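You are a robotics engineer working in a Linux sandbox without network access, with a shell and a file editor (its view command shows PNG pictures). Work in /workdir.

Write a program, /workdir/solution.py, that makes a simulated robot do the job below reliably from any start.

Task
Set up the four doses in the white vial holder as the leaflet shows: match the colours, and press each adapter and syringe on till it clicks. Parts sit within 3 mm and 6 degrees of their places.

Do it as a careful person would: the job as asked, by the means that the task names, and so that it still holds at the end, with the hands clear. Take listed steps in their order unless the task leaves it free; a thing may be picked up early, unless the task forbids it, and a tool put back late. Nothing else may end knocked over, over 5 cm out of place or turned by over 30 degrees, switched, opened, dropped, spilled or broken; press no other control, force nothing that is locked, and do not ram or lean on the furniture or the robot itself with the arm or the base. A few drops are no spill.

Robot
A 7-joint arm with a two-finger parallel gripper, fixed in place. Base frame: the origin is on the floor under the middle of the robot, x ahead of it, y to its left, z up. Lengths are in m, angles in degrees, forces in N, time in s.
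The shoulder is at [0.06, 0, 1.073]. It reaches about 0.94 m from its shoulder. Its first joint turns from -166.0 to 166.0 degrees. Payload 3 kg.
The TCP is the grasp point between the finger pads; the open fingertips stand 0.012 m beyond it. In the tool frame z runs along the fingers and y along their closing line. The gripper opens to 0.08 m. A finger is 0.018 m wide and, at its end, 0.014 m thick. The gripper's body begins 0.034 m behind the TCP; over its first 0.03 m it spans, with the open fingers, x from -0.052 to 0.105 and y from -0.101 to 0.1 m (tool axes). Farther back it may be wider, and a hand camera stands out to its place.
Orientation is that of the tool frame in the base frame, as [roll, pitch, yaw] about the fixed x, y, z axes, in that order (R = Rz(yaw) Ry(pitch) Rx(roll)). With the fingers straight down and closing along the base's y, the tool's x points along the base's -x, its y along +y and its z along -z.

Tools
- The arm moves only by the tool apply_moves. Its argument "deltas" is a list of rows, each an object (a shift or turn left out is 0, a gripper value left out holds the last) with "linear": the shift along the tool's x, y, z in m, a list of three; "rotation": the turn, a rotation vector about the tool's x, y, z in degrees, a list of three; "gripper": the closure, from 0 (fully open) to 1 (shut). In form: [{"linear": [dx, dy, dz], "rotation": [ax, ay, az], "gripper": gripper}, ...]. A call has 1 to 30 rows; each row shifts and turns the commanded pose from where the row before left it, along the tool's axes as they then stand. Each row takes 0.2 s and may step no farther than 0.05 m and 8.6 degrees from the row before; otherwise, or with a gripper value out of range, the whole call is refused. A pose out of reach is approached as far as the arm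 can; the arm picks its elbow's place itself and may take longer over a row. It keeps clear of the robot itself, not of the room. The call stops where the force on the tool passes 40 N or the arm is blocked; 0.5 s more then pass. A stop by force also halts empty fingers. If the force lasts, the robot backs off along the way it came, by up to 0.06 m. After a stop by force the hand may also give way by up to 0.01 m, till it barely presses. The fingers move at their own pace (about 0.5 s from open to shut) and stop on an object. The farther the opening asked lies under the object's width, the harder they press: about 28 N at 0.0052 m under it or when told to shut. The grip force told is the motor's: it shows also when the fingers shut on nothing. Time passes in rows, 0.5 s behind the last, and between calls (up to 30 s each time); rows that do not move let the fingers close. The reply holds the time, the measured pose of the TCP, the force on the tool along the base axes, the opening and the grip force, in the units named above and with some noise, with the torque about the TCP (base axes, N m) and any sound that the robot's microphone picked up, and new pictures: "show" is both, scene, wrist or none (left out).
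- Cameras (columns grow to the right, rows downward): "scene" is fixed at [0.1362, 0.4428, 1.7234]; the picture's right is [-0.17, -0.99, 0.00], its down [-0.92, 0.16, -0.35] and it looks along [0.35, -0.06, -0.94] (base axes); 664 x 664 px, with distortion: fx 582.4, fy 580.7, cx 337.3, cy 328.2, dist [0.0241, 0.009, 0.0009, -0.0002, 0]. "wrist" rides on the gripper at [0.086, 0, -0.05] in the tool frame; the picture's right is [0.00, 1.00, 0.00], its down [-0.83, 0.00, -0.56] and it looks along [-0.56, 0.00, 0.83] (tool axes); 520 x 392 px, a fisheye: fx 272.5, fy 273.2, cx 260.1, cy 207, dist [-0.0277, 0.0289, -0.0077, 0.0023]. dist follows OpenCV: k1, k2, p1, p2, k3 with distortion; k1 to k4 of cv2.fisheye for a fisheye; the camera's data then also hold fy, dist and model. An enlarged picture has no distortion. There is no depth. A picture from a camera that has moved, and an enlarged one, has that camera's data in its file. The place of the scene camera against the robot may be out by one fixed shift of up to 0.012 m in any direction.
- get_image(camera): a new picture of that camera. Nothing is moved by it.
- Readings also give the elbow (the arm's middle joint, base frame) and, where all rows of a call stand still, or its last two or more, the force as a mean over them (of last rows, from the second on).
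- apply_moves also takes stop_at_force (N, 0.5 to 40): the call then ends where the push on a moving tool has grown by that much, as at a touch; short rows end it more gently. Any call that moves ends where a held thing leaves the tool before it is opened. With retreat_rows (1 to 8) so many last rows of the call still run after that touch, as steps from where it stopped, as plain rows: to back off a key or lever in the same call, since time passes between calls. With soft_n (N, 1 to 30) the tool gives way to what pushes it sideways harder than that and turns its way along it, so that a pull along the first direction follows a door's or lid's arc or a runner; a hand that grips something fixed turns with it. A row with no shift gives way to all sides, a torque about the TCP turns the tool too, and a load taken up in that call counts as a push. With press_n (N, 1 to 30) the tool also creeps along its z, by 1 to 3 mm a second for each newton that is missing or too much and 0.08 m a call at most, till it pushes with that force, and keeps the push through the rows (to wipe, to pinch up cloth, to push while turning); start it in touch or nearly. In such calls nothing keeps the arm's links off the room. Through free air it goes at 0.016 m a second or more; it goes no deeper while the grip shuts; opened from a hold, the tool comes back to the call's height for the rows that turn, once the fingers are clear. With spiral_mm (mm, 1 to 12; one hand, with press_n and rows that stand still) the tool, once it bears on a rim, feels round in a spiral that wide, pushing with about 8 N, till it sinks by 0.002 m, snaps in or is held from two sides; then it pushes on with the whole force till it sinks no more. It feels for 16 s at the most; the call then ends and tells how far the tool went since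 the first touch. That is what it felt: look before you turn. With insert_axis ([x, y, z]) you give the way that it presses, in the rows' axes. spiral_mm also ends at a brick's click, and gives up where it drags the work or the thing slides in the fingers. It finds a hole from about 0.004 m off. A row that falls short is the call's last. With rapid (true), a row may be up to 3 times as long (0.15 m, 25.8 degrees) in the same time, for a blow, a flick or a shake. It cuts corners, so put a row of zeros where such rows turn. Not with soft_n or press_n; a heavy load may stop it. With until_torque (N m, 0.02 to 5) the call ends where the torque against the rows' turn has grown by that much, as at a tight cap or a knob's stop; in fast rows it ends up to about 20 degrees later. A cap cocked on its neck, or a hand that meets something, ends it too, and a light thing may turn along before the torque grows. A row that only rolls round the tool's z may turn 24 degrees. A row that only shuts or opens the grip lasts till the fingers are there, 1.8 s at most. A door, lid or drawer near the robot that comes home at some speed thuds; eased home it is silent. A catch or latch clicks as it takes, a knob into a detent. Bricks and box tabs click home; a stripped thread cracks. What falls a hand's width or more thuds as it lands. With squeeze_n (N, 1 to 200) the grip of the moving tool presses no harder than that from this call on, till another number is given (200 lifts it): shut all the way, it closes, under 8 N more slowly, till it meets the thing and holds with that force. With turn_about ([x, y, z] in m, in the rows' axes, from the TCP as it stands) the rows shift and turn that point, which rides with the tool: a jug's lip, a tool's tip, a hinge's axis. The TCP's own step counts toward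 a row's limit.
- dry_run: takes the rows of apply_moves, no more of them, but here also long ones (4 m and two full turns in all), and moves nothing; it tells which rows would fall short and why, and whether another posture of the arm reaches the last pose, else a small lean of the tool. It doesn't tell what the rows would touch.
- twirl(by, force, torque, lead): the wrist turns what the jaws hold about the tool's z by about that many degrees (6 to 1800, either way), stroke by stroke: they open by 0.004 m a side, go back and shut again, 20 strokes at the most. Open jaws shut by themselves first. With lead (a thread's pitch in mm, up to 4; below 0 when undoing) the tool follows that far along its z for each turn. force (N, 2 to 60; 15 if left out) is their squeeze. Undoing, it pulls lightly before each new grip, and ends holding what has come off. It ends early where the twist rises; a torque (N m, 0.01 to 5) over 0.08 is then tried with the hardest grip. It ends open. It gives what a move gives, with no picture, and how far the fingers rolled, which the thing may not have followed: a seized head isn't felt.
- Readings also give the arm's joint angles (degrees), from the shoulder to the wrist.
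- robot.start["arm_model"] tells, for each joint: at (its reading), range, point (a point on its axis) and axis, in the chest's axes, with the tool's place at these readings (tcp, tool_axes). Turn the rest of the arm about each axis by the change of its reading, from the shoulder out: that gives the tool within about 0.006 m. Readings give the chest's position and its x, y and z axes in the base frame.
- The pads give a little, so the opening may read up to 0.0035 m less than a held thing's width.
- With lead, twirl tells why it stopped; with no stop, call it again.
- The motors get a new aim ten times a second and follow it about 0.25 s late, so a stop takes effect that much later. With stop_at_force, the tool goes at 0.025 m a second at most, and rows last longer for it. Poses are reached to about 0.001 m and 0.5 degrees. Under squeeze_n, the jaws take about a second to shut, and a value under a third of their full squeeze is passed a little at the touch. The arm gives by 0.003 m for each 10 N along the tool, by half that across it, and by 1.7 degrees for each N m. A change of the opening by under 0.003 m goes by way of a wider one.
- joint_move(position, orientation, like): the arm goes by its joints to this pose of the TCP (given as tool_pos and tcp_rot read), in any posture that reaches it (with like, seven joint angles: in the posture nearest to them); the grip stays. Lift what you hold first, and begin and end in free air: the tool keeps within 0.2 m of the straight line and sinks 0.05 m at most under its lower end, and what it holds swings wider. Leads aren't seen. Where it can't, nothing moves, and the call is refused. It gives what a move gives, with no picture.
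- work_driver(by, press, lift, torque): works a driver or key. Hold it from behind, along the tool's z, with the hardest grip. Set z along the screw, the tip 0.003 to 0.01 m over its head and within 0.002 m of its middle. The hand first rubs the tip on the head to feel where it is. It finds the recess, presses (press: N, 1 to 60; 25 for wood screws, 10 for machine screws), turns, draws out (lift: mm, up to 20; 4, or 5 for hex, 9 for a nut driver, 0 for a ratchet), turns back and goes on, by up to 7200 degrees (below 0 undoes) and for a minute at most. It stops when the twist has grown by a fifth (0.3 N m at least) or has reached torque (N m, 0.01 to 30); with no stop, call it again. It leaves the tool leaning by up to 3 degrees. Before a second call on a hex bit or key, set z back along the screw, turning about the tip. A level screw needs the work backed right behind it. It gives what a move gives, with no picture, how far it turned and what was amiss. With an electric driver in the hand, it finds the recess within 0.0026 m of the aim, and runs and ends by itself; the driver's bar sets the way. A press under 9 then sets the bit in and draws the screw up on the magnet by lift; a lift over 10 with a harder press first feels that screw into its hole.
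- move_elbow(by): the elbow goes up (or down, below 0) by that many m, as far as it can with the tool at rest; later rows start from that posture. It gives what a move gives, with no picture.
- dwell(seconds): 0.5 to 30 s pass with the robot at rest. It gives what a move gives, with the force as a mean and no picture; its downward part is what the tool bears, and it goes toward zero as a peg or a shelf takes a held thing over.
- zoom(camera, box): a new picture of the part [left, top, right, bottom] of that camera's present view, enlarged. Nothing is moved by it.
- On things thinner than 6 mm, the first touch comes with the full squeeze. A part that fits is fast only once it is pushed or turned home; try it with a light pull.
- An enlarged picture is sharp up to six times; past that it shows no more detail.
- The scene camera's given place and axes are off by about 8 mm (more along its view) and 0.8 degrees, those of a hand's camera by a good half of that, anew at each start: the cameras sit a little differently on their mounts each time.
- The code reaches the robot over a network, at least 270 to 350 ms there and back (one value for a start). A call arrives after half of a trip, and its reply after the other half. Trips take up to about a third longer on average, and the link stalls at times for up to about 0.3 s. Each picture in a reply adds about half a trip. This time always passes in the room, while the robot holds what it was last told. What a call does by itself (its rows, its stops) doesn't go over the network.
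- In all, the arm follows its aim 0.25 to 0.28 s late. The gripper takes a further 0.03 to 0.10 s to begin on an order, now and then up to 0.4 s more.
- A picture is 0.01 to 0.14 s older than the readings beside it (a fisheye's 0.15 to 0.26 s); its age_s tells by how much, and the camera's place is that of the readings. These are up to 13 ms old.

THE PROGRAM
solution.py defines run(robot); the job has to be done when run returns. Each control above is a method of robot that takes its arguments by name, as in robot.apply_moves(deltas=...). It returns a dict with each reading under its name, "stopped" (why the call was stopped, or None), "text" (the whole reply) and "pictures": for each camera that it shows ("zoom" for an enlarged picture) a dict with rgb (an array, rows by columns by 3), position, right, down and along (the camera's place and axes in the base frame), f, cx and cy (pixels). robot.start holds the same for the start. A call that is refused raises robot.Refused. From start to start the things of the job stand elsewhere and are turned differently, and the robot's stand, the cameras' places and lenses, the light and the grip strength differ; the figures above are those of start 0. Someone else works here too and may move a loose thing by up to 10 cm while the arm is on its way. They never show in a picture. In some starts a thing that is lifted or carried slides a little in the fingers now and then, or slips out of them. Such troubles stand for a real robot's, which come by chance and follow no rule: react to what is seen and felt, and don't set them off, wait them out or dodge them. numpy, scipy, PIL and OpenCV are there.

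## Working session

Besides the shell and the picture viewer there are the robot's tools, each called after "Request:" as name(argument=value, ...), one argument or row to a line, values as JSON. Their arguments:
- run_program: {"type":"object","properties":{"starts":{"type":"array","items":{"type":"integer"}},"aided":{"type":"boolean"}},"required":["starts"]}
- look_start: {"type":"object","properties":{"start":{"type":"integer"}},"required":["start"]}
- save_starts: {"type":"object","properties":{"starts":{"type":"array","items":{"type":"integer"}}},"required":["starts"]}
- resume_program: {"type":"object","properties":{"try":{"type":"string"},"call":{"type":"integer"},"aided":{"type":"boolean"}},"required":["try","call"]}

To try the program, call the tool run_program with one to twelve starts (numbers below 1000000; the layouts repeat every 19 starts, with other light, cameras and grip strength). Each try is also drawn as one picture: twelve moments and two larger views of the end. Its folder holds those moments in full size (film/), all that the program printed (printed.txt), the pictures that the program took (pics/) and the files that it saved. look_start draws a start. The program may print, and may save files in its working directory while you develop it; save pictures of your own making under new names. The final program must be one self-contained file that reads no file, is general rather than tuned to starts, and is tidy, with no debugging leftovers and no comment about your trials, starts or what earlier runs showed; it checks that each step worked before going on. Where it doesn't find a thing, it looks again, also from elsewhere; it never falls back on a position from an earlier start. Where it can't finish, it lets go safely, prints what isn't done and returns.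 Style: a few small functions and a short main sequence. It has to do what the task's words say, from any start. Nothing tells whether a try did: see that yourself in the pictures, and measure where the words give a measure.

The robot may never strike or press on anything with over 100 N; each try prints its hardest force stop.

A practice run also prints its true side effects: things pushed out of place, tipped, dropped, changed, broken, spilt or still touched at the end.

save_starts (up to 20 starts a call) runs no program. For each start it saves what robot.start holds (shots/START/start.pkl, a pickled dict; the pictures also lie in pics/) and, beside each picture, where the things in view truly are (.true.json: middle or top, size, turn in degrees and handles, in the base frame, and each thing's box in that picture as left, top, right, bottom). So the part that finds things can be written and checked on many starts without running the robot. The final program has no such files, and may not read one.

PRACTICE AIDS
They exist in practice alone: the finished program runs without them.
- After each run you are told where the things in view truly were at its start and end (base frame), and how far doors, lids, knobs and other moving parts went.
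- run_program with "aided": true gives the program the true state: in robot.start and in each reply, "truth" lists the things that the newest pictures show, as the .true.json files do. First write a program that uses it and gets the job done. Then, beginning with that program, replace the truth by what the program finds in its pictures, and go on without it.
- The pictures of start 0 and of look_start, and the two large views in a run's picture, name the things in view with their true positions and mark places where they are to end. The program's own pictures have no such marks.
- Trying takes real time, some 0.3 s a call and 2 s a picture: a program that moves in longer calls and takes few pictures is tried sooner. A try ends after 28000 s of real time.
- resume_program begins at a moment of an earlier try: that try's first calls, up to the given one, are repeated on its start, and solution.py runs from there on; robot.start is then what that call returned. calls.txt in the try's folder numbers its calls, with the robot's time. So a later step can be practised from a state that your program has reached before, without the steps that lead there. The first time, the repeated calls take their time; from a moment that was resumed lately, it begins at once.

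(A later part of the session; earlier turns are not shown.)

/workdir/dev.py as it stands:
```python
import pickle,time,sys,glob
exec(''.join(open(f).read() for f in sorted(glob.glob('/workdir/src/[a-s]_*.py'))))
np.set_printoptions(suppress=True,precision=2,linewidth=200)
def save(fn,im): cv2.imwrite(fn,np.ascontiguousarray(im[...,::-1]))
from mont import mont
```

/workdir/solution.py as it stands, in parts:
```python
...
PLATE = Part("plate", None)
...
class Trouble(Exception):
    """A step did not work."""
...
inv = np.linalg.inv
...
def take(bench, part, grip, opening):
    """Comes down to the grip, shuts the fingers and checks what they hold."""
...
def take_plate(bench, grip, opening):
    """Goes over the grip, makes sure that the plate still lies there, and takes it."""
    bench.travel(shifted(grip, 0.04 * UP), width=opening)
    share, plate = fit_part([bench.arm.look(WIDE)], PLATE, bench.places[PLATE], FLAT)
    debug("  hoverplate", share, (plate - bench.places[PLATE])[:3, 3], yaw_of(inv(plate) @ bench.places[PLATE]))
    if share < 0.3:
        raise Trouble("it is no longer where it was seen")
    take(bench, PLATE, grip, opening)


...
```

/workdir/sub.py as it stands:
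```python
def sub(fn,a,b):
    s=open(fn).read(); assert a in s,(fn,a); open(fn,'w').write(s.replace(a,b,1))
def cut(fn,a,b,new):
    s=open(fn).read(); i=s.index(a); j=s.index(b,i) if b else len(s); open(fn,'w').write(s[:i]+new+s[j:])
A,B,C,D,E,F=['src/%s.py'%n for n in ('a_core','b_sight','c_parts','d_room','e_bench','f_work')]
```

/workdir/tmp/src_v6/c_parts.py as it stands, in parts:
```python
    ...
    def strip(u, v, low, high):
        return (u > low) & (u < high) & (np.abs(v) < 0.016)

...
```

Request:
run_program(
  starts=[82,83,85,86,87,88,89,90,91,92,93,94],
  aided=true,
)

```text
start 82: the program ran to its end; ended at 684 s after 346 calls; force stops 0; side effects: none; picture: runs/036_start82/film.png
truly, at the start (base frame, m): neck plate middle [0.526, 0.537, 0.746], turned -43.0 degrees; blue band vial middle [0.253, 0.382, 0.775], turned -90.0 degrees; red band vial middle [0.31, 0.741, 0.775], turned 144.0 degrees; green band vial middle [0.214, 0.608, 0.775], turned -141.0 degrees; yellow band vial middle [0.357, 0.284, 0.775], turned -97.0 degrees; blue vial adapter middle [0.221, 0.53, 0.757], turned -73.0 degrees; blue band syringe middle [0.566, 0.381, 0.811], turned -44.0 degrees; red vial adapter middle [0.312, 0.431, 0.757], turned -29.0 degrees; red band syringe middle [0.49, 0.301, 0.811], turned -44.0 degrees; green vial adapter middle [0.143, 0.529, 0.757], turned -87.0 degrees; green band syringe middle [0.529, 0.341, 0.811], turned -44.0 degrees; yellow vial adapter middle [0.183, 0.455, 0.757], turned 109.0 degrees; yellow band syringe middle [0.45, 0.26, 0.811], turned -44.0 degrees; syringe stand middle [0.508, 0.321, 0.76], turned -44.0 degrees
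truly, at the end (base frame, m): neck plate middle [0.387, 0.471, 0.799], turned -45.0 degrees; blue band vial middle [0.32, 0.537, 0.781], turned -159.0 degrees; red band vial middle [0.365, 0.493, 0.781], turned 144.0 degrees; green band vial middle [0.408, 0.45, 0.781], turned -141.0 degrees; yellow band vial middle [0.452, 0.406, 0.781], turned -107.0 degrees; blue vial adapter middle [0.32, 0.537, 0.824], turned -73.0 degrees; blue band syringe middle [0.321, 0.537, 0.897], turned -45.0 degrees; red vial adapter middle [0.365, 0.493, 0.824], turned -28.0 degrees; red band syringe middle [0.365, 0.493, 0.897], turned -45.0 degrees; green vial adapter middle [0.408, 0.45, 0.824], turned -87.0 degrees; green band syringe middle [0.409, 0.45, 0.897], turned -45.0 degrees; yellow vial adapter middle [0.453, 0.406, 0.824], turned 50.0 degrees; yellow band syringe middle [0.453, 0.406, 0.897], turned -45.0 degrees; syringe stand middle [0.508, 0.321, 0.76], turned -44.0 degrees
truly, parts that move: left spill locker door turns from 0 (shut) to 105 (open) degrees: 0 at the start, 0 to 0 on the way, 0 at the end; brown ward carton right top flap turns from 90 (shut) to 0 (open) degrees: -0 at the start, -0 to -0 on the way, -0 at the end; brown ward carton right wall turns from 90 (shut) to 0 (open) degrees: 2 at the start, 2 to 2 on the way, 2 at the end; brown ward carton right bottom flap turns from 90 (shut) to 0 (open) degrees: -0 at the start, -0 to -0 on the way, -0 at the end
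Trouble with the vial of dose 1: it is no longer where it was seen.
All four doses are set up.

start 83: the program ran to its end; ended at 674 s after 331 calls; force stops 0; side effects: none; picture: runs/036_start83/film.png
truly, at the start (base frame, m): neck plate middle [0.468, 0.496, 0.746], turned -40.0 degrees; blue band vial middle [0.29, 0.593, 0.775], turned -103.0 degrees; red band vial middle [0.204, 0.441, 0.775], turned 0.0 degrees; green band vial middle [0.353, 0.648, 0.775], turned 135.0 degrees; yellow band vial middle [0.169, 0.525, 0.775], turned -78.0 degrees; blue vial adapter middle [0.218, 0.571, 0.757], turned 80.0 degrees; blue band syringe middle [0.601, 0.298, 0.811], turned -48.0 degrees; red vial adapter middle [0.334, 0.287, 0.757], turned 66.0 degrees; red band syringe middle [0.519, 0.224, 0.811], turned -48.0 degrees; green vial adapter middle [0.281, 0.32, 0.757], turned 84.0 degrees; green band syringe middle [0.561, 0.261, 0.811], turned -48.0 degrees; yellow vial adapter middle [0.408, 0.245, 0.757], turned -86.0 degrees; yellow band syringe middle [0.476, 0.186, 0.811], turned -48.0 degrees; syringe stand middle [0.538, 0.242, 0.76], turned -48.0 degrees
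truly, at the end (base frame, m): neck plate middle [0.387, 0.401, 0.799], turned -45.0 degrees; blue band vial middle [0.321, 0.466, 0.781], turned -103.0 degrees; red band vial middle [0.364, 0.423, 0.781], turned 1.0 degrees; green band vial middle [0.409, 0.38, 0.781], turned 135.0 degrees; yellow band vial middle [0.452, 0.336, 0.781], turned -69.0 degrees; blue vial adapter middle [0.321, 0.466, 0.824], turned 87.0 degrees; blue band syringe middle [0.321, 0.467, 0.897], turned -45.0 degrees; red vial adapter middle [0.364, 0.423, 0.824], turned 67.0 degrees; red band syringe middle [0.365, 0.423, 0.897], turned -45.0 degrees; green vial adapter middle [0.409, 0.38, 0.824], turned 84.0 degrees; green band syringe middle [0.409, 0.38, 0.897], turned -45.0 degrees; yellow vial adapter middle [0.452, 0.336, 0.824], turned -91.0 degrees; yellow band syringe middle [0.453, 0.336, 0.897], turned -45.0 degrees; syringe stand middle [0.539, 0.242, 0.76], turned -48.0 degrees
truly, parts that move: left spill locker door turns from 0 (shut) to 105 (open) degrees: 0 at the start, 0 to 0 on the way, 0 at the end; brown ward carton right wall turns from 90 (shut) to 0 (open) degrees: 2 at the start, 2 to 2 on the way, 2 at the end; brown ward carton right bottom flap turns from 90 (shut) to 0 (open) degrees: -0 at the start, -0 to -0 on the way, -0 at the end; brown ward carton right top flap turns from 90 (shut) to 0 (open) degrees: -0 at the start, -0 to -0 on the way, -0 at the end
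Trouble with the adapter of dose 1: it is no longer where it was seen.
All four doses are set up.

start 85: the program ran to its end; ended at 702 s after 354 calls; force stops 0; side effects: none; picture: runs/036_start85/film.png
truly, at the start (base frame, m): neck plate middle [0.462, 0.482, 0.746], turned -41.0 degrees; blue band vial middle [0.146, 0.517, 0.775], turned 109.0 degrees; red band vial middle [0.141, 0.414, 0.775], turned 81.0 degrees; green band vial middle [0.242, 0.534, 0.775], turned -43.0 degrees; yellow band vial middle [0.225, 0.342, 0.775], turned 54.0 degrees; blue vial adapter middle [0.201, 0.468, 0.757], turned 155.0 degrees; blue band syringe middle [0.591, 0.331, 0.811], turned -41.0 degrees; red vial adapter middle [0.344, 0.335, 0.757], turned 152.0 degrees; red band syringe middle [0.519, 0.247, 0.811], turned -41.0 degrees; green vial adapter middle [0.365, 0.281, 0.757], turned 64.0 degrees; green band syringe middle [0.556, 0.289, 0.811], turned -41.0 degrees; yellow vial adapter middle [0.395, 0.234, 0.757], turned 39.0 degrees; yellow band syringe middle [0.481, 0.204, 0.811], turned -41.0 degrees; syringe stand middle [0.536, 0.267, 0.76], turned -41.0 degrees; red tape gun middle [0.097, 0.661, 0.769], turned 55.0 degrees; dose leaflet middle [0.615, 0.631, 0.873], turned -51.0 degrees
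truly, at the end (base frame, m): neck plate middle [0.387, 0.401, 0.799], turned -45.0 degrees; blue band vial middle [0.32, 0.467, 0.781], turned 113.0 degrees; red band vial middle [0.364, 0.423, 0.781], turned 105.0 degrees; green band vial middle [0.409, 0.38, 0.781], turned -33.0 degrees; yellow band vial middle [0.453, 0.335, 0.781], turned -76.0 degrees; blue vial adapter middle [0.32, 0.467, 0.824], turned 157.0 degrees; blue band syringe middle [0.321, 0.467, 0.897], turned -46.0 degrees; red vial adapter middle [0.364, 0.423, 0.824], turned 157.0 degrees; red band syringe middle [0.365, 0.423, 0.897], turned -45.0 degrees; green vial adapter middle [0.409, 0.38, 0.824], turned 64.0 degrees; green band syringe middle [0.41, 0.379, 0.897], turned -45.0 degrees; yellow vial adapter middle [0.453, 0.335, 0.824], turned 29.0 degrees; yellow band syringe middle [0.454, 0.335, 0.897], turned -45.0 degrees; syringe stand middle [0.536, 0.268, 0.76], turned -41.0 degrees
truly, parts that move: left spill locker door turns from 0 (shut) to 105 (open) degrees: 0 at the start, 0 to 0 on the way, 0 at the end; brown ward carton right wall turns from 90 (shut) to 0 (open) degrees: 2 at the start, 2 to 2 on the way, 2 at the end; brown ward carton right bottom flap turns from 90 (shut) to 0 (open) degrees: -0 at the start, -0 to -0 on the way, -0 at the end
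Trouble with the vial of dose 2: it is no longer where it was seen.
All four doses are set up.

start 86: the program ran to its end; ended at 614 s after 328 calls; force stops 0; side effects: none; picture: runs/036_start86/film.png
truly, at the start (base frame, m): neck plate middle [0.496, 0.609, 0.746], turned 130.0 degrees; blue band vial middle [0.32, 0.321, 0.775], turned 36.0 degrees; red band vial middle [0.124, 0.461, 0.775], turned 136.0 degrees; green band vial middle [0.195, 0.49, 0.775], turned -105.0 degrees; yellow band vial middle [0.158, 0.615, 0.775], turned -44.0 degrees; blue vial adapter middle [0.391, 0.194, 0.757], turned 22.0 degrees; blue band syringe middle [0.575, 0.341, 0.811], turned -53.0 degrees; red vial adapter middle [0.617, 0.393, 0.757], turned -19.0 degrees; red band syringe middle [0.487, 0.274, 0.811], turned -53.0 degrees; green vial adapter middle [0.253, 0.676, 0.757], turned 163.0 degrees; green band syringe middle [0.532, 0.308, 0.811], turned -53.0 degrees; yellow vial adapter middle [0.332, 0.42, 0.757], turned 45.0 degrees; yellow band syringe middle [0.44, 0.24, 0.811], turned -53.0 degrees; syringe stand middle [0.508, 0.291, 0.76], turned -53.0 degrees
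truly, at the end (base frame, m): neck plate middle [0.387, 0.472, 0.799], turned 135.0 degrees; blue band vial middle [0.321, 0.537, 0.781], turned 36.0 degrees; red band vial middle [0.364, 0.494, 0.781], turned 135.0 degrees; green band vial middle [0.408, 0.449, 0.781], turned -104.0 degrees; yellow band vial middle [0.452, 0.406, 0.781], turned -13.0 degrees; blue vial adapter middle [0.321, 0.537, 0.824], turned 22.0 degrees; blue band syringe middle [0.321, 0.537, 0.897], turned -45.0 degrees; red vial adapter middle [0.364, 0.494, 0.824], turned -21.0 degrees; red band syringe middle [0.365, 0.494, 0.897], turned -45.0 degrees; green vial adapter middle [0.408, 0.449, 0.824], turned 154.0 degrees; green band syringe middle [0.409, 0.449, 0.897], turned -45.0 degrees; yellow vial adapter middle [0.452, 0.406, 0.824], turned 45.0 degrees; yellow band syringe middle [0.452, 0.406, 0.897], turned -45.0 degrees; syringe stand middle [0.508, 0.291, 0.76], turned -53.0 degrees
truly, parts that move: left spill locker door turns from 0 (shut) to 105 (open) degrees: 0 at the start, 0 to 0 on the way, 0 at the end; brown ward carton right bottom flap turns from 90 (shut) to 0 (open) degrees: -0 at the start, -0 to -0 on the way, -0 at the end; brown ward carton right wall turns from 90 (shut) to 0 (open) degrees: 2 at the start, 2 to 2 on the way, 2 at the end; brown ward carton right top flap turns from 90 (shut) to 0 (open) degrees: -0 at the start, -0 to -0 on the way, -0 at the end
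All four doses are set up.

start 87: the program ran to its end; ended at 626 s after 329 calls; force stops 0; side effects: none; picture: runs/036_start87/film.png
truly, at the start (base frame, m): neck plate middle [0.463, 0.535, 0.746], turned -43.0 degrees; blue band vial middle [0.345, 0.773, 0.775], turned -1.0 degrees; red band vial middle [0.12, 0.555, 0.775], turned 93.0 degrees; green band vial middle [0.238, 0.48, 0.775], turned -51.0 degrees; yellow band vial middle [0.094, 0.475, 0.775], turned -179.0 degrees; blue vial adapter middle [0.275, 0.677, 0.757], turned 34.0 degrees; blue band syringe middle [0.619, 0.401, 0.811], turned -47.0 degrees; red vial adapter middle [0.351, 0.414, 0.757], turned -93.0 degrees; red band syringe middle [0.539, 0.325, 0.811], turned -47.0 degrees; green vial adapter middle [0.251, 0.6, 0.757], turned -75.0 degrees; green band syringe middle [0.58, 0.363, 0.811], turned -47.0 degrees; yellow vial adapter middle [0.391, 0.261, 0.757], turned -55.0 degrees; yellow band syringe middle [0.497, 0.286, 0.811], turned -47.0 degrees; syringe stand middle [0.558, 0.344, 0.76], turned -47.0 degrees
truly, at the end (base frame, m): neck plate middle [0.387, 0.472, 0.799], turned -45.0 degrees; blue band vial middle [0.321, 0.538, 0.781], turned 39.0 degrees; red band vial middle [0.364, 0.494, 0.781], turned 92.0 degrees; green band vial middle [0.408, 0.45, 0.781], turned -52.0 degrees; yellow band vial middle [0.452, 0.405, 0.781], turned 32.0 degrees; blue vial adapter middle [0.321, 0.538, 0.824], turned 34.0 degrees; blue band syringe middle [0.321, 0.538, 0.897], turned -45.0 degrees; red vial adapter middle [0.364, 0.494, 0.824], turned -94.0 degrees; red band syringe middle [0.364, 0.494, 0.897], turned -45.0 degrees; green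 vial adapter middle [0.408, 0.45, 0.824], turned -76.0 degrees; green band syringe middle [0.408, 0.45, 0.897], turned -45.0 degrees; yellow vial adapter middle [0.452, 0.405, 0.824], turned -54.0 degrees; yellow band syringe middle [0.452, 0.405, 0.897], turned -45.0 degrees; syringe stand middle [0.558, 0.344, 0.76], turned -47.0 degrees
truly, parts that move: left spill locker door turns from 0 (shut) to 105 (open) degrees: 0 at the start, 0 to 0 on the way, 0 at the end; brown ward carton back top flap turns from 90 (shut) to 0 (open) degrees: 0 at the start, 0 to 0 on the way, 0 at the end; brown ward carton right bottom flap turns from 90 (shut) to 0 (open) degrees: -0 at the start, -0 to -0 on the way, -0 at the end; brown ward carton right wall turns from 90 (shut) to 0 (open) degrees: 2 at the start, 2 to 2 on the way, 2 at the end
All four doses are set up.

start 88: the program ran to its end; ended at 622 s after 327 calls; force stops 0; side effects: none; picture: runs/036_start88/film.png
truly, at the start (base frame, m): neck plate middle [0.461, 0.671, 0.746], turned -58.0 degrees; blue band vial middle [0.224, 0.765, 0.775], turned 139.0 degrees; red band vial middle [0.353, 0.44, 0.775], turned 21.0 degrees; green band vial middle [0.318, 0.809, 0.775], turned 88.0 degrees; yellow band vial middle [0.131, 0.699, 0.775], turned 134.0 degrees; blue vial adapter middle [0.168, 0.603, 0.757], turned 38.0 degrees; blue band syringe middle [0.585, 0.502, 0.811], turned -45.0 degrees; red vial adapter middle [0.412, 0.345, 0.757], turned -127.0 degrees; red band syringe middle [0.507, 0.423, 0.811], turned -45.0 degrees; green vial adapter middle [0.208, 0.487, 0.757], turned 55.0 degrees; green band syringe middle [0.547, 0.462, 0.811], turned -45.0 degrees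; yellow vial adapter middle [0.274, 0.518, 0.757], turned 76.0 degrees; yellow band syringe middle [0.466, 0.382, 0.811], turned -45.0 degrees; syringe stand middle [0.525, 0.442, 0.76], turned -45.0 degrees
truly, at the end (base frame, m): neck plate middle [0.351, 0.578, 0.799], turned -45.0 degrees; blue band vial middle [0.285, 0.643, 0.781], turned 141.0 degrees; red band vial middle [0.329, 0.599, 0.781], turned 22.0 degrees; green band vial middle [0.372, 0.556, 0.781], turned 28.0 degrees; yellow band vial middle [0.417, 0.512, 0.781], turned 134.0 degrees; blue vial adapter middle [0.285, 0.643, 0.824], turned 40.0 degrees; blue band syringe middle [0.285, 0.643, 0.897], turned -44.0 degrees; red vial adapter middle [0.329, 0.599, 0.824], turned -125.0 degrees; red band syringe middle [0.33, 0.599, 0.897], turned -45.0 degrees; green vial adapter middle [0.372, 0.556, 0.824], turned 56.0 degrees; green band syringe middle [0.373, 0.556, 0.897], turned -45.0 degrees; yellow vial adapter middle [0.417, 0.511, 0.824], turned 65.0 degrees; yellow band syringe middle [0.417, 0.511, 0.897], turned -45.0 degrees; syringe stand middle [0.525, 0.442, 0.76], turned -45.0 degrees
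truly, parts that move: left spill locker door turns from 0 (shut) to 105 (open) degrees: 0 at the start, 0 to 0 on the way, 0 at the end; brown ward carton right top flap turns from 90 (shut) to 0 (open) degrees: -0 at the start, -0 to -0 on the way, -0 at the end; brown ward carton right wall turns from 90 (shut) to 0 (open) degrees: 2 at the start, 2 to 2 on the way, 2 at the end; brown ward carton right bottom flap turns from 90 (shut) to 0 (open) degrees: -0 at the start, -0 to -0 on the way, -0 at the end
All four doses are set up.

start 89: the program ran to its end; ended at 652 s after 334 calls; force stops 0; side effects: none; picture: runs/036_start89/film.png
truly, at the start (base frame, m): neck plate middle [0.428, 0.452, 0.746], turned -43.0 degrees; blue band vial middle [0.116, 0.476, 0.775], turned 68.0 degrees; red band vial middle [0.073, 0.417, 0.775], turned 145.0 degrees; green band vial middle [0.263, 0.597, 0.775], turned 19.0 degrees; yellow band vial middle [0.188, 0.316, 0.775], turned 132.0 degrees; blue vial adapter middle [0.147, 0.396, 0.757], turned -102.0 degrees; blue band syringe middle [0.56, 0.288, 0.811], turned -39.0 degrees; red vial adapter middle [0.373, 0.242, 0.757], turned -42.0 degrees; red band syringe middle [0.491, 0.201, 0.811], turned -39.0 degrees; green vial adapter middle [0.333, 0.303, 0.757], turned -178.0 degrees; green band syringe middle [0.527, 0.245, 0.811], turned -39.0 degrees; yellow vial adapter middle [0.292, 0.166, 0.757], turned -85.0 degrees; yellow band syringe middle [0.455, 0.157, 0.811], turned -39.0 degrees; red tape gun middle [0.062, 0.626, 0.769], turned 55.0 degrees; dose leaflet middle [0.556, 0.558, 0.873], turned -47.0 degrees
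truly, at the end (base frame, m): neck plate middle [0.352, 0.365, 0.799], turned -45.0 degrees; blue band vial middle [0.285, 0.432, 0.781], turned 69.0 degrees; red band vial middle [0.329, 0.388, 0.781], turned 146.0 degrees; green band vial middle [0.373, 0.344, 0.781], turned 20.0 degrees; yellow band vial middle [0.417, 0.3, 0.781], turned -10.0 degrees; blue vial adapter middle [0.285, 0.432, 0.824], turned -100.0 degrees; blue band syringe middle [0.286, 0.432, 0.897], turned -45.0 degrees; red vial adapter middle [0.329, 0.388, 0.824], turned -40.0 degrees; red band syringe middle [0.33, 0.387, 0.897], turned -45.0 degrees; green vial adapter middle [0.373, 0.344, 0.824], turned -177.0 degrees; green band syringe middle [0.374, 0.344, 0.897], turned -42.0 degrees; yellow vial adapter middle [0.417, 0.3, 0.824], turned -125.0 degrees; yellow band syringe middle [0.417, 0.3, 0.897], turned -45.0 degrees; syringe stand middle [0.507, 0.223, 0.76], turned -39.0 degrees; dose leaflet middle [0.556, 0.558, 0.873], turned -47.0 degrees
truly, parts that move: left spill locker door turns from 0 (shut) to 105 (open) degrees: 0 at the start, 0 to 0 on the way, 0 at the end; brown ward carton right wall turns from 90 (shut) to 0 (open) degrees: 2 at the start, 2 to 2 on the way, 2 at the end; brown ward carton right bottom flap turns from 90 (shut) to 0 (open) degrees: -0 at the start, -0 to -0 on the way, -0 at the end
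All four doses are set up.

start 90: the program ran to its end; ended at 621 s after 327 calls; force stops 0; side effects: none; picture: runs/036_start90/film.png
truly, at the start (base frame, m): neck plate middle [0.532, 0.605, 0.746], turned -42.0 degrees; blue band vial middle [0.284, 0.327, 0.775], turned -1.0 degrees; red band vial middle [0.262, 0.426, 0.775], turned 131.0 degrees; green band vial middle [0.308, 0.712, 0.775], turned 108.0 degrees; yellow band vial middle [0.205, 0.625, 0.775], turned 69.0 degrees; blue vial adapter middle [0.461, 0.351, 0.757], turned 105.0 degrees; blue band syringe middle [0.58, 0.368, 0.811], turned -41.0 degrees; red vial adapter middle [0.308, 0.497, 0.757], turned 48.0 degrees; red band syringe middle [0.509, 0.284, 0.811], turned -41.0 degrees; green vial adapter middle [0.263, 0.575, 0.757], turned 172.0 degrees; green band syringe middle [0.546, 0.326, 0.811], turned -41.0 degrees; yellow vial adapter middle [0.157, 0.572, 0.757], turned -17.0 degrees; yellow band syringe middle [0.471, 0.241, 0.811], turned -41.0 degrees; syringe stand middle [0.526, 0.305, 0.76], turned -41.0 degrees
truly, at the end (base frame, m): neck plate middle [0.422, 0.508, 0.799], turned -45.0 degrees; blue band vial middle [0.356, 0.573, 0.781], turned 0.0 degrees; red band vial middle [0.4, 0.529, 0.781], turned 131.0 degrees; green band vial middle [0.444, 0.486, 0.781], turned 108.0 degrees; yellow band vial middle [0.488, 0.442, 0.781], turned -81.0 degrees; blue vial adapter middle [0.356, 0.573, 0.824], turned 103.0 degrees; blue band syringe middle [0.357, 0.573, 0.897], turned -45.0 degrees; red vial adapter middle [0.4, 0.529, 0.824], turned 49.0 degrees; red band syringe middle [0.4, 0.529, 0.897], turned -45.0 degrees; green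 vial adapter middle [0.444, 0.485, 0.824], turned 171.0 degrees; green band syringe middle [0.445, 0.485, 0.897], turned -45.0 degrees; yellow vial adapter middle [0.488, 0.442, 0.824], turned -25.0 degrees; yellow band syringe middle [0.489, 0.442, 0.897], turned -45.0 degrees; syringe stand middle [0.526, 0.305, 0.76], turned -41.0 degrees
truly, parts that move: left spill locker door turns from 0 (shut) to 105 (open) degrees: 0 at the start, 0 to 0 on the way, 0 at the end; brown ward carton right wall turns from 90 (shut) to 0 (open) degrees: 2 at the start, 2 to 2 on the way, 2 at the end; brown ward carton right bottom flap turns from 90 (shut) to 0 (open) degrees: -0 at the start, -0 to -0 on the way, -0 at the end
All four doses are set up.

start 91: the program ran to its end; ended at 735 s after 356 calls; force stops 0; side effects: none; picture: runs/036_start91/film.png
truly, at the start (base frame, m): neck plate middle [0.427, 0.424, 0.746], turned -41.0 degrees; blue band vial middle [0.192, 0.454, 0.775], turned 95.0 degrees; red band vial middle [0.085, 0.419, 0.775], turned 150.0 degrees; green band vial middle [0.236, 0.536, 0.775], turned -131.0 degrees; yellow band vial middle [0.191, 0.289, 0.775], turned 28.0 degrees; blue vial adapter middle [0.307, 0.296, 0.757], turned -133.0 degrees; blue band syringe middle [0.523, 0.229, 0.811], turned -50.0 degrees; red vial adapter middle [0.32, 0.239, 0.757], turned 21.0 degrees; red band syringe middle [0.439, 0.157, 0.811], turned -50.0 degrees; green vial adapter middle [0.123, 0.484, 0.757], turned -36.0 degrees; green band syringe middle [0.482, 0.193, 0.811], turned -50.0 degrees; yellow vial adapter middle [0.213, 0.224, 0.757], turned -142.0 degrees; yellow band syringe middle [0.394, 0.121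, 0.811], turned -50.0 degrees; red tape gun middle [0.062, 0.626, 0.769], turned 55.0 degrees
truly, at the end (base frame, m): neck plate middle [0.351, 0.366, 0.799], turned -45.0 degrees; blue band vial middle [0.285, 0.432, 0.781], turned 95.0 degrees; red band vial middle [0.33, 0.388, 0.781], turned 149.0 degrees; green band vial middle [0.373, 0.344, 0.781], turned -130.0 degrees; yellow band vial middle [0.416, 0.299, 0.781], turned -122.0 degrees; blue vial adapter middle [0.285, 0.432, 0.824], turned -133.0 degrees; blue band syringe middle [0.286, 0.432, 0.897], turned -45.0 degrees; red vial adapter middle [0.33, 0.388, 0.824], turned 20.0 degrees; red band syringe middle [0.33, 0.387, 0.897], turned -45.0 degrees; green vial adapter middle [0.373, 0.344, 0.824], turned -35.0 degrees; green band syringe middle [0.373, 0.344, 0.897], turned -45.0 degrees; yellow vial adapter middle [0.416, 0.299, 0.824], turned -121.0 degrees; yellow band syringe middle [0.417, 0.3, 0.897], turned -45.0 degrees; syringe stand middle [0.459, 0.175, 0.76], turned -50.0 degrees; dose leaflet middle [0.562, 0.573, 0.873], turned -34.0 degrees
truly, parts that move: left spill locker door turns from 0 (shut) to 105 (open) degrees: 0 at the start, 0 to 0 on the way, 0 at the end; brown ward carton right bottom flap turns from 90 (shut) to 0 (open) degrees: -0 at the start, -0 to -0 on the way, -0 at the end; brown ward carton right wall turns from 90 (shut) to 0 (open) degrees: 2 at the start, 2 to 2 on the way, 2 at the end; brown ward carton right top flap turns from 90 (shut) to 0 (open) degrees: -0 at the start, -0 to -0 on the way, -0 at the end
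Trouble with the neck plate: it is no longer where it was seen.
All four doses are set up.

start 92: the program ran to its end; ended at 797 s after 393 calls; force stops 0; side effects: none; picture: runs/036_start92/film.png
truly, at the start (base frame, m): neck plate middle [0.371, 0.565, 0.746], turned -45.0 degrees; blue band vial middle [0.002, 0.483, 0.775], turned 74.0 degrees; red band vial middle [0.069, 0.558, 0.775], turned -19.0 degrees; green band vial middle [0.169, 0.62, 0.775], turned -25.0 degrees; yellow band vial middle [0.144, 0.338, 0.775], turned -105.0 degrees; blue vial adapter middle [0.262, 0.397, 0.757], turned -54.0 degrees; blue band syringe middle [0.51, 0.387, 0.811], turned -42.0 degrees; red vial adapter middle [0.227, 0.465, 0.757], turned -7.0 degrees; red band syringe middle [0.436, 0.305, 0.811], turned -42.0 degrees; green vial adapter middle [0.12, 0.423, 0.757], turned 141.0 degrees; green band syringe middle [0.474, 0.346, 0.811], turned -42.0 degrees; yellow vial adapter middle [0.323, 0.338, 0.757], turned 166.0 degrees; yellow band syringe middle [0.397, 0.263, 0.811], turned -42.0 degrees; syringe stand middle [0.453, 0.325, 0.76], turned -42.0 degrees
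truly, at the end (base frame, m): neck plate middle [0.316, 0.471, 0.799], turned -45.0 degrees; blue band vial middle [0.25, 0.538, 0.781], turned 74.0 degrees; red band vial middle [0.294, 0.494, 0.781], turned -20.0 degrees; green band vial middle [0.337, 0.449, 0.781], turned -25.0 degrees; yellow band vial middle [0.382, 0.406, 0.781], turned 106.0 degrees; blue vial adapter middle [0.251, 0.538, 0.824], turned -55.0 degrees; blue band syringe middle [0.252, 0.538, 0.897], turned -45.0 degrees; red vial adapter middle [0.294, 0.494, 0.824], turned -8.0 degrees; red band syringe middle [0.295, 0.494, 0.897], turned -44.0 degrees; green vial adapter middle [0.337, 0.45, 0.824], turned -160.0 degrees; green band syringe middle [0.338, 0.45, 0.897], turned -45.0 degrees; yellow vial adapter middle [0.382, 0.406, 0.824], turned 157.0 degrees; yellow band syringe middle [0.383, 0.406, 0.897], turned -45.0 degrees; syringe stand middle [0.454, 0.326, 0.76], turned -42.0 degrees
truly, parts that move: left spill locker door turns from 0 (shut) to 105 (open) degrees: 0 at the start, 0 to 0 on the way, 0 at the end; brown ward carton right bottom flap turns from 90 (shut) to 0 (open) degrees: -0 at the start, -0 to -0 on the way, -0 at the end; brown ward carton right wall turns from 90 (shut) to 0 (open) degrees: 2 at the start, 2 to 2 on the way, 2 at the end
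Trouble with the neck plate: it slipped out.
Trouble with the adapter of dose 3: it slipped out.
All four doses are set up.

start 93: the program ran to its end; ended at 610 s after 333 calls; force stops 0; side effects: none; picture: runs/036_start93/film.png
truly, at the start (base frame, m): neck plate middle [0.427, 0.453, 0.746], turned -43.0 degrees; blue band vial middle [0.243, 0.53, 0.775], turned 133.0 degrees; red band vial middle [0.121, 0.487, 0.775], turned -74.0 degrees; green band vial middle [0.274, 0.6, 0.775], turned -180.0 degrees; yellow band vial middle [0.2, 0.468, 0.775], turned -37.0 degrees; blue vial adapter middle [0.277, 0.315, 0.757], turned 31.0 degrees; blue band syringe middle [0.559, 0.29, 0.811], turned -41.0 degrees; red vial adapter middle [0.293, 0.253, 0.757], turned 180.0 degrees; red band syringe middle [0.488, 0.205, 0.811], turned -41.0 degrees; green vial adapter middle [0.211, 0.279, 0.757], turned -127.0 degrees; green band syringe middle [0.525, 0.247, 0.811], turned -41.0 degrees; yellow vial adapter middle [0.193, 0.391, 0.757], turned 58.0 degrees; yellow band syringe middle [0.45, 0.162, 0.811], turned -41.0 degrees; dose leaflet middle [0.499, 0.635, 0.873], turned -53.0 degrees; red tape gun middle [0.062, 0.626, 0.769], turned 55.0 degrees
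truly, at the end (base frame, m): neck plate middle [0.351, 0.366, 0.799], turned -45.0 degrees; blue band vial middle [0.285, 0.432, 0.781], turned 134.0 degrees; red band vial middle [0.329, 0.388, 0.781], turned -74.0 degrees; green band vial middle [0.372, 0.344, 0.781], turned -180.0 degrees; yellow band vial middle [0.416, 0.3, 0.781], turned 175.0 degrees; blue vial adapter middle [0.285, 0.432, 0.824], turned 32.0 degrees; blue band syringe middle [0.286, 0.431, 0.897], turned -46.0 degrees; red vial adapter middle [0.329, 0.388, 0.824], turned 177.0 degrees; red band syringe middle [0.33, 0.388, 0.897], turned -45.0 degrees; green vial adapter middle [0.372, 0.344, 0.824], turned -128.0 degrees; green band syringe middle [0.373, 0.344, 0.897], turned -45.0 degrees; yellow vial adapter middle [0.416, 0.3, 0.824], turned 100.0 degrees; yellow band syringe middle [0.417, 0.3, 0.897], turned -45.0 degrees; syringe stand middle [0.505, 0.226, 0.76], turned -41.0 degrees
truly, parts that move: left spill locker door turns from 0 (shut) to 105 (open) degrees: 0 at the start, 0 to 0 on the way, 0 at the end; brown ward carton right wall turns from 90 (shut) to 0 (open) degrees: 2 at the start, 2 to 2 on the way, 2 at the end; brown ward carton right bottom flap turns from 90 (shut) to 0 (open) degrees: -0 at the start, -0 to -0 on the way, -0 at the end; brown ward carton right top flap turns from 90 (shut) to 0 (open) degrees: -0 at the start, -0 to -0 on the way, -0 at the end
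All four doses are set up.

start 94: the program ran to its end; ended at 674 s after 335 calls; force stops 0; side effects: none; picture: runs/036_start94/film.png
truly, at the start (base frame, m): neck plate middle [0.438, 0.614, 0.746], turned -56.0 degrees; blue band vial middle [0.271, 0.623, 0.775], turned 16.0 degrees; red band vial middle [0.354, 0.339, 0.775], turned -11.0 degrees; green band vial middle [0.22, 0.547, 0.775], turned 108.0 degrees; yellow band vial middle [0.127, 0.484, 0.775], turned 111.0 degrees; blue vial adapter middle [0.31, 0.444, 0.757], turned -158.0 degrees; blue band syringe middle [0.587, 0.399, 0.811], turned -34.0 degrees; red vial adapter middle [0.242, 0.392, 0.757], turned -41.0 degrees; red band syringe middle [0.526, 0.307, 0.811], turned -34.0 degrees; green vial adapter middle [0.415, 0.181, 0.757], turned -17.0 degrees; green band syringe middle [0.557, 0.354, 0.811], turned -34.0 degrees; yellow vial adapter middle [0.379, 0.256, 0.757], turned 118.0 degrees; yellow band syringe middle [0.493, 0.26, 0.811], turned -34.0 degrees; syringe stand middle [0.54, 0.33, 0.76], turned -34.0 degrees
truly, at the end (base frame, m): neck plate middle [0.387, 0.471, 0.799], turned -45.0 degrees; blue band vial middle [0.32, 0.537, 0.781], turned 16.0 degrees; red band vial middle [0.365, 0.494, 0.781], turned -11.0 degrees; green band vial middle [0.408, 0.45, 0.781], turned 107.0 degrees; yellow band vial middle [0.452, 0.405, 0.781], turned 43.0 degrees; blue vial adapter middle [0.321, 0.537, 0.824], turned -158.0 degrees; blue band syringe middle [0.321, 0.538, 0.897], turned -44.0 degrees; red vial adapter middle [0.365, 0.494, 0.824], turned -40.0 degrees; red band syringe middle [0.366, 0.494, 0.897], turned -45.0 degrees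; green vial adapter middle [0.408, 0.45, 0.824], turned -19.0 degrees; green band syringe middle [0.409, 0.449, 0.897], turned -45.0 degrees; yellow vial adapter middle [0.452, 0.405, 0.824], turned 77.0 degrees; yellow band syringe middle [0.453, 0.405, 0.897], turned -45.0 degrees; syringe stand middle [0.54, 0.33, 0.76], turned -34.0 degrees
truly, parts that move: left spill locker door turns from 0 (shut) to 105 (open) degrees: 0 at the start, 0 to 0 on the way, 0 at the end; brown ward carton right wall turns from 90 (shut) to 0 (open) degrees: 2 at the start, 2 to 2 on the way, 2 at the end; brown ward carton right bottom flap turns from 90 (shut) to 0 (open) degrees: -0 at the start, -0 to -0 on the way, -0 at the end
Trouble with the vial of dose 4: it slipped out.
All four doses are set up.
```

```bash
cd /workdir && python rep.py runs/036_* | cut -c1-150; grep -h -B1 hoverplate runs/036_*/notes.txt | grep -v '^--' | paste - - | awk '{$1="";print}' | cut -c1-150
```

```text
036_start82 OK worst [np.float64(1.4), 1] calls 346 t 683.4
   [25] blue band vial moved [-18.  50.   0.] tilt 0 (last seen 24)
   [26] TROUBLE vial 0 it is no longer where it was seen
   extra presses 1
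036_start83 OK worst [np.float64(1.1), 1] calls 331 t 674.0
   [140] blue vial adapter moved [24. 50.  0.] tilt 0 (last seen 139)
   [141] TROUBLE adapter 0 it is no longer where it was seen
   [178]   held 0.0140 0.8000 [4.  0.2 4. ] tilt -0.4 yaw -0.0 [ 4.  0. -3.]
036_start85 OK worst [np.float64(1.8), 1] calls 354 t 701.6
   [47] red band vial moved [ 88. -21.   0.] tilt 0 (last seen 46)
   [48] TROUBLE vial 1 it is no longer where it was seen
   extra presses 1
036_start86 OK worst [np.float64(1.0), 1] calls 328 t 613.8
   extra presses 1
036_start87 OK worst [np.float64(1.1), 0] calls 329 t 626.0
   [274]   held 0.0101 0.9200 [ 0.4  0.9 -7.5] tilt -0.2 yaw -4.0 [0. 0. 8.]
   extra presses 1
036_start88 OK worst [np.float64(1.2), 1] calls 327 t 622.3
   extra presses 1
036_start89 OK worst [np.float64(1.3), 1] calls 334 t 651.9
   [299]   held 0.0099 0.9000 [  2.    0.7 -11.6] tilt -1.0 yaw 8.7 [ 0.  0. 13.]
   extra presses 1
036_start90 OK worst [np.float64(1.3), 1] calls 327 t 620.5
   extra presses 1
036_start91 OK worst [np.float64(1.3), 1] calls 356 t 734.6
   [115] neck plate moved [ 67. -41.   0.] tilt 0 (last seen 114)
   [116] neck plate moved [12. -8.  0.] tilt 0 (last seen 115)
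   [116] TROUBLE plate None it is no longer where it was seen
   [262]   held 0.0143 0.8500 [3.  0.3 0.4] tilt -7.2 yaw -0.1 [0. 0. 0.]
   extra presses 1
036_start92 OK worst [np.float64(1.5), 1] calls 393 t 796.9
   [148] neck plate moved [  0.   0. -11.] tilt 0 (last seen 147)
   [245] green vial adapter moved [ 88.  72. -10.] tilt 0 (last seen 244)
   [148] STOP stopped in row 7: the held thing left the tool; the commanded pose is now the measured one
   [148] TROUBLE plate None it slipped out
   [245] STOP stopped in row 13: the held thing left the tool; the commanded pose is now the measured one
   [245] HEARD thud
   [245] TROUBLE adapter 2 it slipped out
   [338]   held 0.0101 0.9400 [ 0.3  1.1 -8.5] tilt -0.2 yaw 0.8 [0. 0. 8.]
   extra presses 1
036_start93 OK worst [np.float64(1.3), 1] calls 333 t 609.4
   extra presses 1
036_start94 OK worst [np.float64(1.5), 1] calls 335 t 673.3
   [95]   held 0.0193 0.9400 [ -0.2  -0.4 -10.4] tilt 0.2 yaw -0.0 [0. 0. 0.]
   [96] STOP stopped in row 11: the held thing left the tool; the commanded pose is now the measured one
   [96] TROUBLE vial 3 it slipped out
 along 0.0185 -88 0 [-0. 0. 17.5] [131] hoverplate 0.9609 [-0.4 0. 0. ] -0.0494
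 across 0.0135 [153] hoverplate 0.9262 [ 0.3 -0.2 0. ] 0.0559
 across 0.0039 [115] hoverplate 0.8851 [0.3 0.6 0. ] 0.0172
 along 0.0236 94 0 [-0. 0. 17.5] [136] hoverplate 0.9426 [0.4 0.6 0. ] 0.0232
 across 0.0093 [158] hoverplate 0.9281 [ 0.4 -0. 0. ] -0.0040
 along 0.0427 -95 0 [ 0. 0. 17.5] [114] hoverplate 0.9559 [-0.5 -0.2 0. ] -0.0303
 across 0.0161 [136] hoverplate 0.9128 [0.3 0.4 0. ] 0.0063
 along 0.0279 92 0 [-0. 0. 17.5] [113] hoverplate 0.9077 [0.1 0.5 0. ] 0.1547
 across 0.0143 [135] hoverplate 0.9048 [-0.5 0.4 0. ] 0.0820
 along 0.0151 -103 0 [ 0. 0. 17.5] [114] hoverplate 0.8824 [-0.1 0.1 0. ] -0.0337
 across 0.0056 [136] hoverplate 0.9814 [0.4 0.1 0. ] 0.0125
 along 0.0147 -88 10 [-0. 2.1 17.3] [116] hoverplate 0.9206 [-0.5 0.1 0. ] 0.0124
 across 0.0130 [138] hoverplate 0.8582 [-0.2 -0.1 0. ] 0.0215
 along 0.0230 -87 0 [ 0. 0. 17.5] [113] hoverplate 0.9737 [-0.2 -0.2 0. ] 0.0088
 across 0.0139 [135] hoverplate 0.9864 [-0.1 -0.1 0. ] 0.0125
 along 0.0126 94 0 [ 0. 0. 17.5] [116] hoverplate 0.1538 [-2.6 0. 0. ] -2.0858
 along 0.0056 -87 5 [ 0. 1. 17.5] [138] hoverplate 0.9448 [0.1 0.1 0. ] 0.0069
 across 0.0130 [160] hoverplate 0.7101 [-0.2 0.6 0. ] 0.1121
 along 0.0101 -90 10 [ 0. 2.1 17.3] [116] hoverplate 0.8836 [-0.1 0.4 0. ] -0.0186
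 across 0.0131 [138] hoverplate 0.7500 [-0.4 -0.4 -0. ] 0.0409
 across 0.0128 [169] hoverplate 0.7285 [-0.6 0.2 0. ] -0.0277
 along 0.0142 -88 10 [ 0. 2.1 17.3] [115] hoverplate 0.9297 [0. 0.5 0. ] 0.0478
 across 0.0124 [138] hoverplate 0.7500 [ 0.1 -0.1 -0. ] 0.0100
 across 0.0161 [141] hoverplate 0.9935 [-0.3 0.2 0. ] 0.0703
```

```bash
cd /workdir && cat src/y_drop.py src/y_tip.py; python t31.py runs/036_start92 240 248;  python t31.py runs/035_start57 243 250; python t31.py runs/036_start94 92 99; python t31.py runs/036_start92 143 150
```

```text
DROP = []
real_call = Arm.call


def dropping_call(self, control, **arguments):
    rows = arguments.get("deltas", [])
    if DROP and len(rows) > 4 and rows[-2] == {} and self.state["grasp_force"] > 10:
        k = int(DROP.pop() * (len(rows) - 3))
        rows = rows[:k + 2]
        rows[k] = dict(rows[k], gripper=1 - (self.width + 0.012) / 0.08)
        real_call(self, control, deltas=rows)
        reply = real_call(self, control, deltas=[{"gripper": 1}])
        reply["stopped"] = "dropped for practice"
        return reply
    return real_call(self, control, **arguments)


Arm.call = dropping_call


def run(robot):
    bench = Bench(Arm(robot))
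    arm = bench.arm
    bench.find_holder()
    options = []
    for part in PARTS[:4]:
        points = bench.obstacles(part)
        for yaw in range(0, 360, 30):
            ground = pose(bench.places[part][:3, 3], yaw_of(bench.holder) + yaw)
            room = gap(ground, (np.array([[0.04, 0, 0.1]]), np.array([[0.08, 0.04, 0.1]])), points)
            target = ground @ pose(0.016 * UP, pitch=44)
            for a in (0, 180):
                goal = target @ hand(0.069 * UP, a)
                if in_reach(goal) and np.hypot(*put(goal, (0, 0, -0.21))[:2]) > 0.48 and gap(goal, hand_boxes(0.04), points) > 0.005 and put(inv(bench.holder), target[:3, 3])[0] > -0.2:
                    options.append((min(room, 0.01) + 0.01 * np.random.rand(), part, yaw, a))
    _, part, yaw, a = max(options)
    print(part, yaw, _)
    try:
        pick(bench, part)
    except Trouble:
        return
    lift(bench)
    target = pose(bench.places[part][:3, 3], yaw_of(bench.holder) + yaw) @ pose(0.016 * UP, pitch=44)
    goals = [target @ pose(yaw=b) @ inv(bench.held) for b in range(0, 360, 2)]
    bench.travel(min(goals, key=lambda T: np.linalg.norm(T - target @ hand(0.069 * UP, a))))
    bench.opening = 0.05
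    let_go(bench)
    del bench.places[part]
    debug("NOTE tipped")
    try:
        set_part(bench, part)
        print("set")
    except Trouble as trouble:
        print(trouble)
240 5 4 aim [120.1 422.6 774.9] pos [120.  422.2 775. ] [-179.8, -0.2] F [0.1, 0.8, -0.2] 0.0297 0.0  
241 1  aim [120.1 422.6 774.9] pos [120.1 422.4 774.7] [-179.8, -0.3] F [-0.3, 0.7, -0.2] 0.0139 40.8  
243 5  aim [120.1 422.6 784.9] pos [120.2 423.4 783.9] [-179.8, -0.2] F [-0.6, -0.2, 0.1] 0.0139 41.7  
245 20  aim [227.3 435.9 865.4] pos [227.3 435.9 865.4] [179.6, -0.1] F [2.8, -0.4, -0.7] 0.0 32.3 stopped in row 13: the held thing left the tool; the command thud
246 3  aim [227.3 435.9 905.4] pos [225.5 436.1 906.8] [179.5, 0.0] F [0.0, 0.8, 0.0] 0.0 32.0  
247 4  aim [ 227.3  435.9 1040. ] pos [ 225.7  436.6 1039.9] [179.5, 0.0] F [-0.1, 0.1, 0.2] 0.0 32.1  
248 6  aim [ 245.7  401.  1040. ] pos [ 243.8  400.9 1039.7] [180.0, -15.3] F [0.3, 0.1, 0.6] 0.0792 0.1  
243 5 4 aim [501.6 144.8 775.1] pos [501.8 144.4 776.3] [-179.9, 0.0] F [0.2, -1.3, 0.0] 0.0304 0.1  
244 1  aim [501.6 144.8 775.1] pos [501.9 144.4 776.4] [-179.9, 0.0] F [-0.8, 0.2, -0.1] 0.0142 44.0  
246 5  aim [501.6 144.8 785.1] pos [501.6 145.6 786.3] [-179.9, 0.0] F [-0.6, 0.4, 0.5] 0.0142 44.3  
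248 24  aim [511.5 285.8 887.8] pos [511.5 285.8 887.8] [180.0, 0.4] F [0.1, -0.1, 1.0] 0.0 34.1 stopped in row 15: the held thing left the tool; the command thud
249 3  aim [511.5 285.8 927.8] pos [512.7 283.3 928.1] [180.0, 0.5] F [-0.8, 1.5, -0.5] 0.0 33.9  
250 3  aim [ 511.5  285.8 1040. ] pos [ 510.6  283.1 1045. ] [180.0, 0.5] F [0.5, -0.5, 0.1] 0.0 34.1  
92 1  aim [127.1 483.  809.5] pos [126.8 483.6 809.3] [-180.0, 0.0] F [0.0, -0.7, 0.5] 0.0194 25.4  
94 5  aim [127.1 483.  819.5] pos [126.8 483.2 819.9] [-179.9, -0.1] F [-0.7, -0.5, 0.0] 0.0193 25.6  
96 27  aim [201.  465.2 909.8] pos [201.  465.2 909.8] [179.7, -0.1] F [0.8, 1.0, 0.1] 0.0 18.5 stopped in row 11: the held thing left the tool; the command 
97 3  aim [201.  465.2 949.8] pos [199.7 464.9 949.3] [179.7, -0.2] F [1.0, 0.4, 0.1] 0.0 18.6  
98 3  aim [ 201.   465.2 1040. ] pos [ 200.4  464.  1039.5] [179.7, -0.1] F [-0.1, -0.4, 0.1] 0.0 18.8  
99 0  aim [ 201.   465.2 1040. ] pos [ 200.7  464.9 1040.4] [179.7, -0.2] F [0.7, -0.8, 0.6] 0.0 18.8  
143 5 4 aim [299.6 488.6 815.5] pos [299.9 488.1 815.4] [179.7, 0.0] F [0.4, 0.2, 0.7] 0.0655 0.0  
144 1  aim [299.6 488.6 815.5] pos [299.9 488.1 815.5] [179.7, 0.0] F [-1.2, 0.3, 0.7] 0.0507 41.0  
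146 5  aim [299.6 488.6 825.5] pos [299.6 488.8 826.1] [179.7, 0.0] F [0.5, 0.5, -0.8] 0.0507 41.0  
148 7  aim [323.4 464.8 838.2] pos [323.4 464.8 838.2] [179.8, 0.0] F [0.6, 0.6, -0.5] 0.0 26.1 stopped in row 7: the held thing left the tool; the commande 
149 3  aim [323.4 464.8 878.2] pos [323.7 465.4 878.2] [179.8, -0.1] F [-0.3, 0.1, -1.0] 0.0 26.9  
150 5  aim [ 323.4  464.8 1040. ] pos [ 321.3  464.8 1038.5] [179.8, 0.0] F [-0.8, -0.5, -0.2] 0.0 26.3  
```

```bash
cd /workdir && cat > t63.py <<'EOF'
import re,sys,glob,collections,numpy as np
C=collections.Counter();H=collections.defaultdict(list)
for f in sorted(glob.glob('runs/03[3-9]_*/notes.txt')):
    kind=None
    for ln in open(f):
        m=re.search(r'\] pick (\w+)',ln)
        if m: kind=m[1]
        if 'plate' in ln and 'stock' not in ln and 'seated' not in ln: kind='plate'
        m=re.search(r'pressed \[(.*?)\] (\S+) (.*)',ln)
        if m:
            C[kind,m[3]]+=1
            H[kind,m[3]].append(np.array(m[1].split(),float))
            if kind in('adapter','syringe') and 'snap' not in m[3]: print(f,ln.strip())
for k,v in C.items():
    a=np.array(H[k]);print(k,v,a.min(0),a.max(0))
EOF
python t63.py
```

```text
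runs/033_start68/notes.txt [257]   pressed [ 0.2 -0.1 -0.3] 0.1000 []
runs/033_start70/notes.txt [314]   pressed [ 0.3  0.8 10.4] 0.3000 []
runs/033_start70/notes.txt [321]   pressed [-1.   1.7 10.1] 0.4000 []
runs/033_start70/notes.txt [328]   pressed [ 0.6  0.4 10.2] 0.6000 []
runs/033_start70/notes.txt [335]   pressed [-1.   0.5  9.8] 0.1000 []
runs/033_start70/notes.txt [342]   pressed [1.9 1.  9.5] 0.4000 []
runs/033_start70/notes.txt [349]   pressed [-3.4  0.7  9.3] 0.1000 []
runs/033_start70/notes.txt [357]   pressed [ 0.6 -0.7 -0.9] 0.3000 []
('vial', '[]') 144 [-1.1 -1.5 -0.6] [1.  1.4 1.1]
('plate', '[]') 65 [-1.3 -0.9 -0.8] [0.9 1.5 1.3]
('adapter', "['snap']") 144 [-2.9 -1.9 -0.9] [2.3 1.3 4.5]
('syringe', "['snap']") 140 [-2.4 -1.6 -0.9] [9.  2.4 1.4]
('syringe', '[]') 8 [-3.4 -0.7 -0.9] [ 1.9  1.7 10.4]
```

```bash
cd /workdir && grep -E 'pressed \[ *9\.|pressed \[.* (4\.5|[34]\.[0-9])\] ' -B4 runs/03[3-9]_*/notes.txt | cut -c1-150
```

```text
runs/033_start70/notes.txt-[205]   carry -90 0.0150
runs/033_start70/notes.txt-[207]   held 0.0139 0.7400 [ 0.1 -0.   1.5] tilt 4.0 yaw 0.0 [ 0.  0. -3.]
runs/033_start70/notes.txt-[210]   over [0.8 0.9]
runs/033_start70/notes.txt-[212]   held 0.0139 0.7200 [2.7 0.  0.5] tilt -5.3 yaw -0.0 [0. 0. 4.]
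runs/033_start70/notes.txt:[212]   pressed [1.7 0.5 4.5] 5.4000 ['snap']
--
runs/033_start70/notes.txt-[386]   carry -179 0.0215
runs/033_start70/notes.txt-[388]   held 0.0103 0.9300 [ 0.1 -0.3  0.2] tilt 0.1 yaw -0.9 [0. 0. 0.]
runs/033_start70/notes.txt-[391]   over [-0.7  0. ]
runs/033_start70/notes.txt-[393]   held 0.0103 0.4200 [8.6 2.4 1.7] tilt -1.4 yaw 4.4 [ 4.  0. 13.]
runs/033_start70/notes.txt:[393]   pressed [9.  2.4 1.4] 1.5000 ['snap']
--
runs/035_start84/notes.txt-[212]   carry -79 0.0136
runs/035_start84/notes.txt-[214]   held 0.0141 0.9300 [-0.2  0.1 -0.2] tilt 0.1 yaw -0.0 [0. 0. 0.]
runs/035_start84/notes.txt-[217]   over [ 0.  -0.1]
runs/035_start84/notes.txt-[219]   held 0.0141 0.7500 [ 1.9 -0.4  4.7] tilt -0.6 yaw 0.0 [ 4.  0. -3.]
runs/035_start84/notes.txt:[219]   pressed [0.8 0.5 3.4] 0.3000 ['snap']
--
runs/036_start83/notes.txt-[171]   carry -80 0.0137
runs/036_start83/notes.txt-[173]   held 0.0141 0.8400 [-0.2 -0.1 -0.1] tilt -0.0 yaw 0.0 [0. 0. 0.]
runs/036_start83/notes.txt-[176]   over [-0.9  0.1]
runs/036_start83/notes.txt-[178]   held 0.0140 0.8000 [4.  0.2 4. ] tilt -0.4 yaw -0.0 [ 4.  0. -3.]
runs/036_start83/notes.txt:[178]   pressed [0.4 0.2 3.1] 0.3000 ['snap']
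```

```bash
cd /workdir && cat > e20.py <<'EOF'
from sub import *
sub(F,'''    if share < 0.3:
        raise Trouble("it is no longer where it was seen")
    take(bench, PLATE, grip, opening)
''','''    if share < 0.45:
        raise Trouble("it is no longer where it was seen")
    grip, bench.places[PLATE] = plate @ inv(bench.places[PLATE]) @ grip, plate
    take(bench, PLATE, grip, opening)
''')
EOF
python e20.py && cat > final.sh <<'EOF'
#!/bin/sh
cat src/[a-s]_*.py | grep -v -E '^\s*(debug\(|change = inv)' > solution.py
EOF
chmod +x final.sh && ./final.sh && python -c "import solution" && wc solution.py && awk 'length>120{print FILENAME":"NR": "length}' solution.py; python -m pyflakes solution.py 2>&1 | head
```

```text
 1098  6379 50187 solution.py
solution.py:48: 122
solution.py:517: 122
solution.py:588: 123
solution.py:595: 126
solution.py:596: 122
solution.py:616: 125
solution.py:728: 121
solution.py:949: 121
python3.13: No module named pyflakes
```

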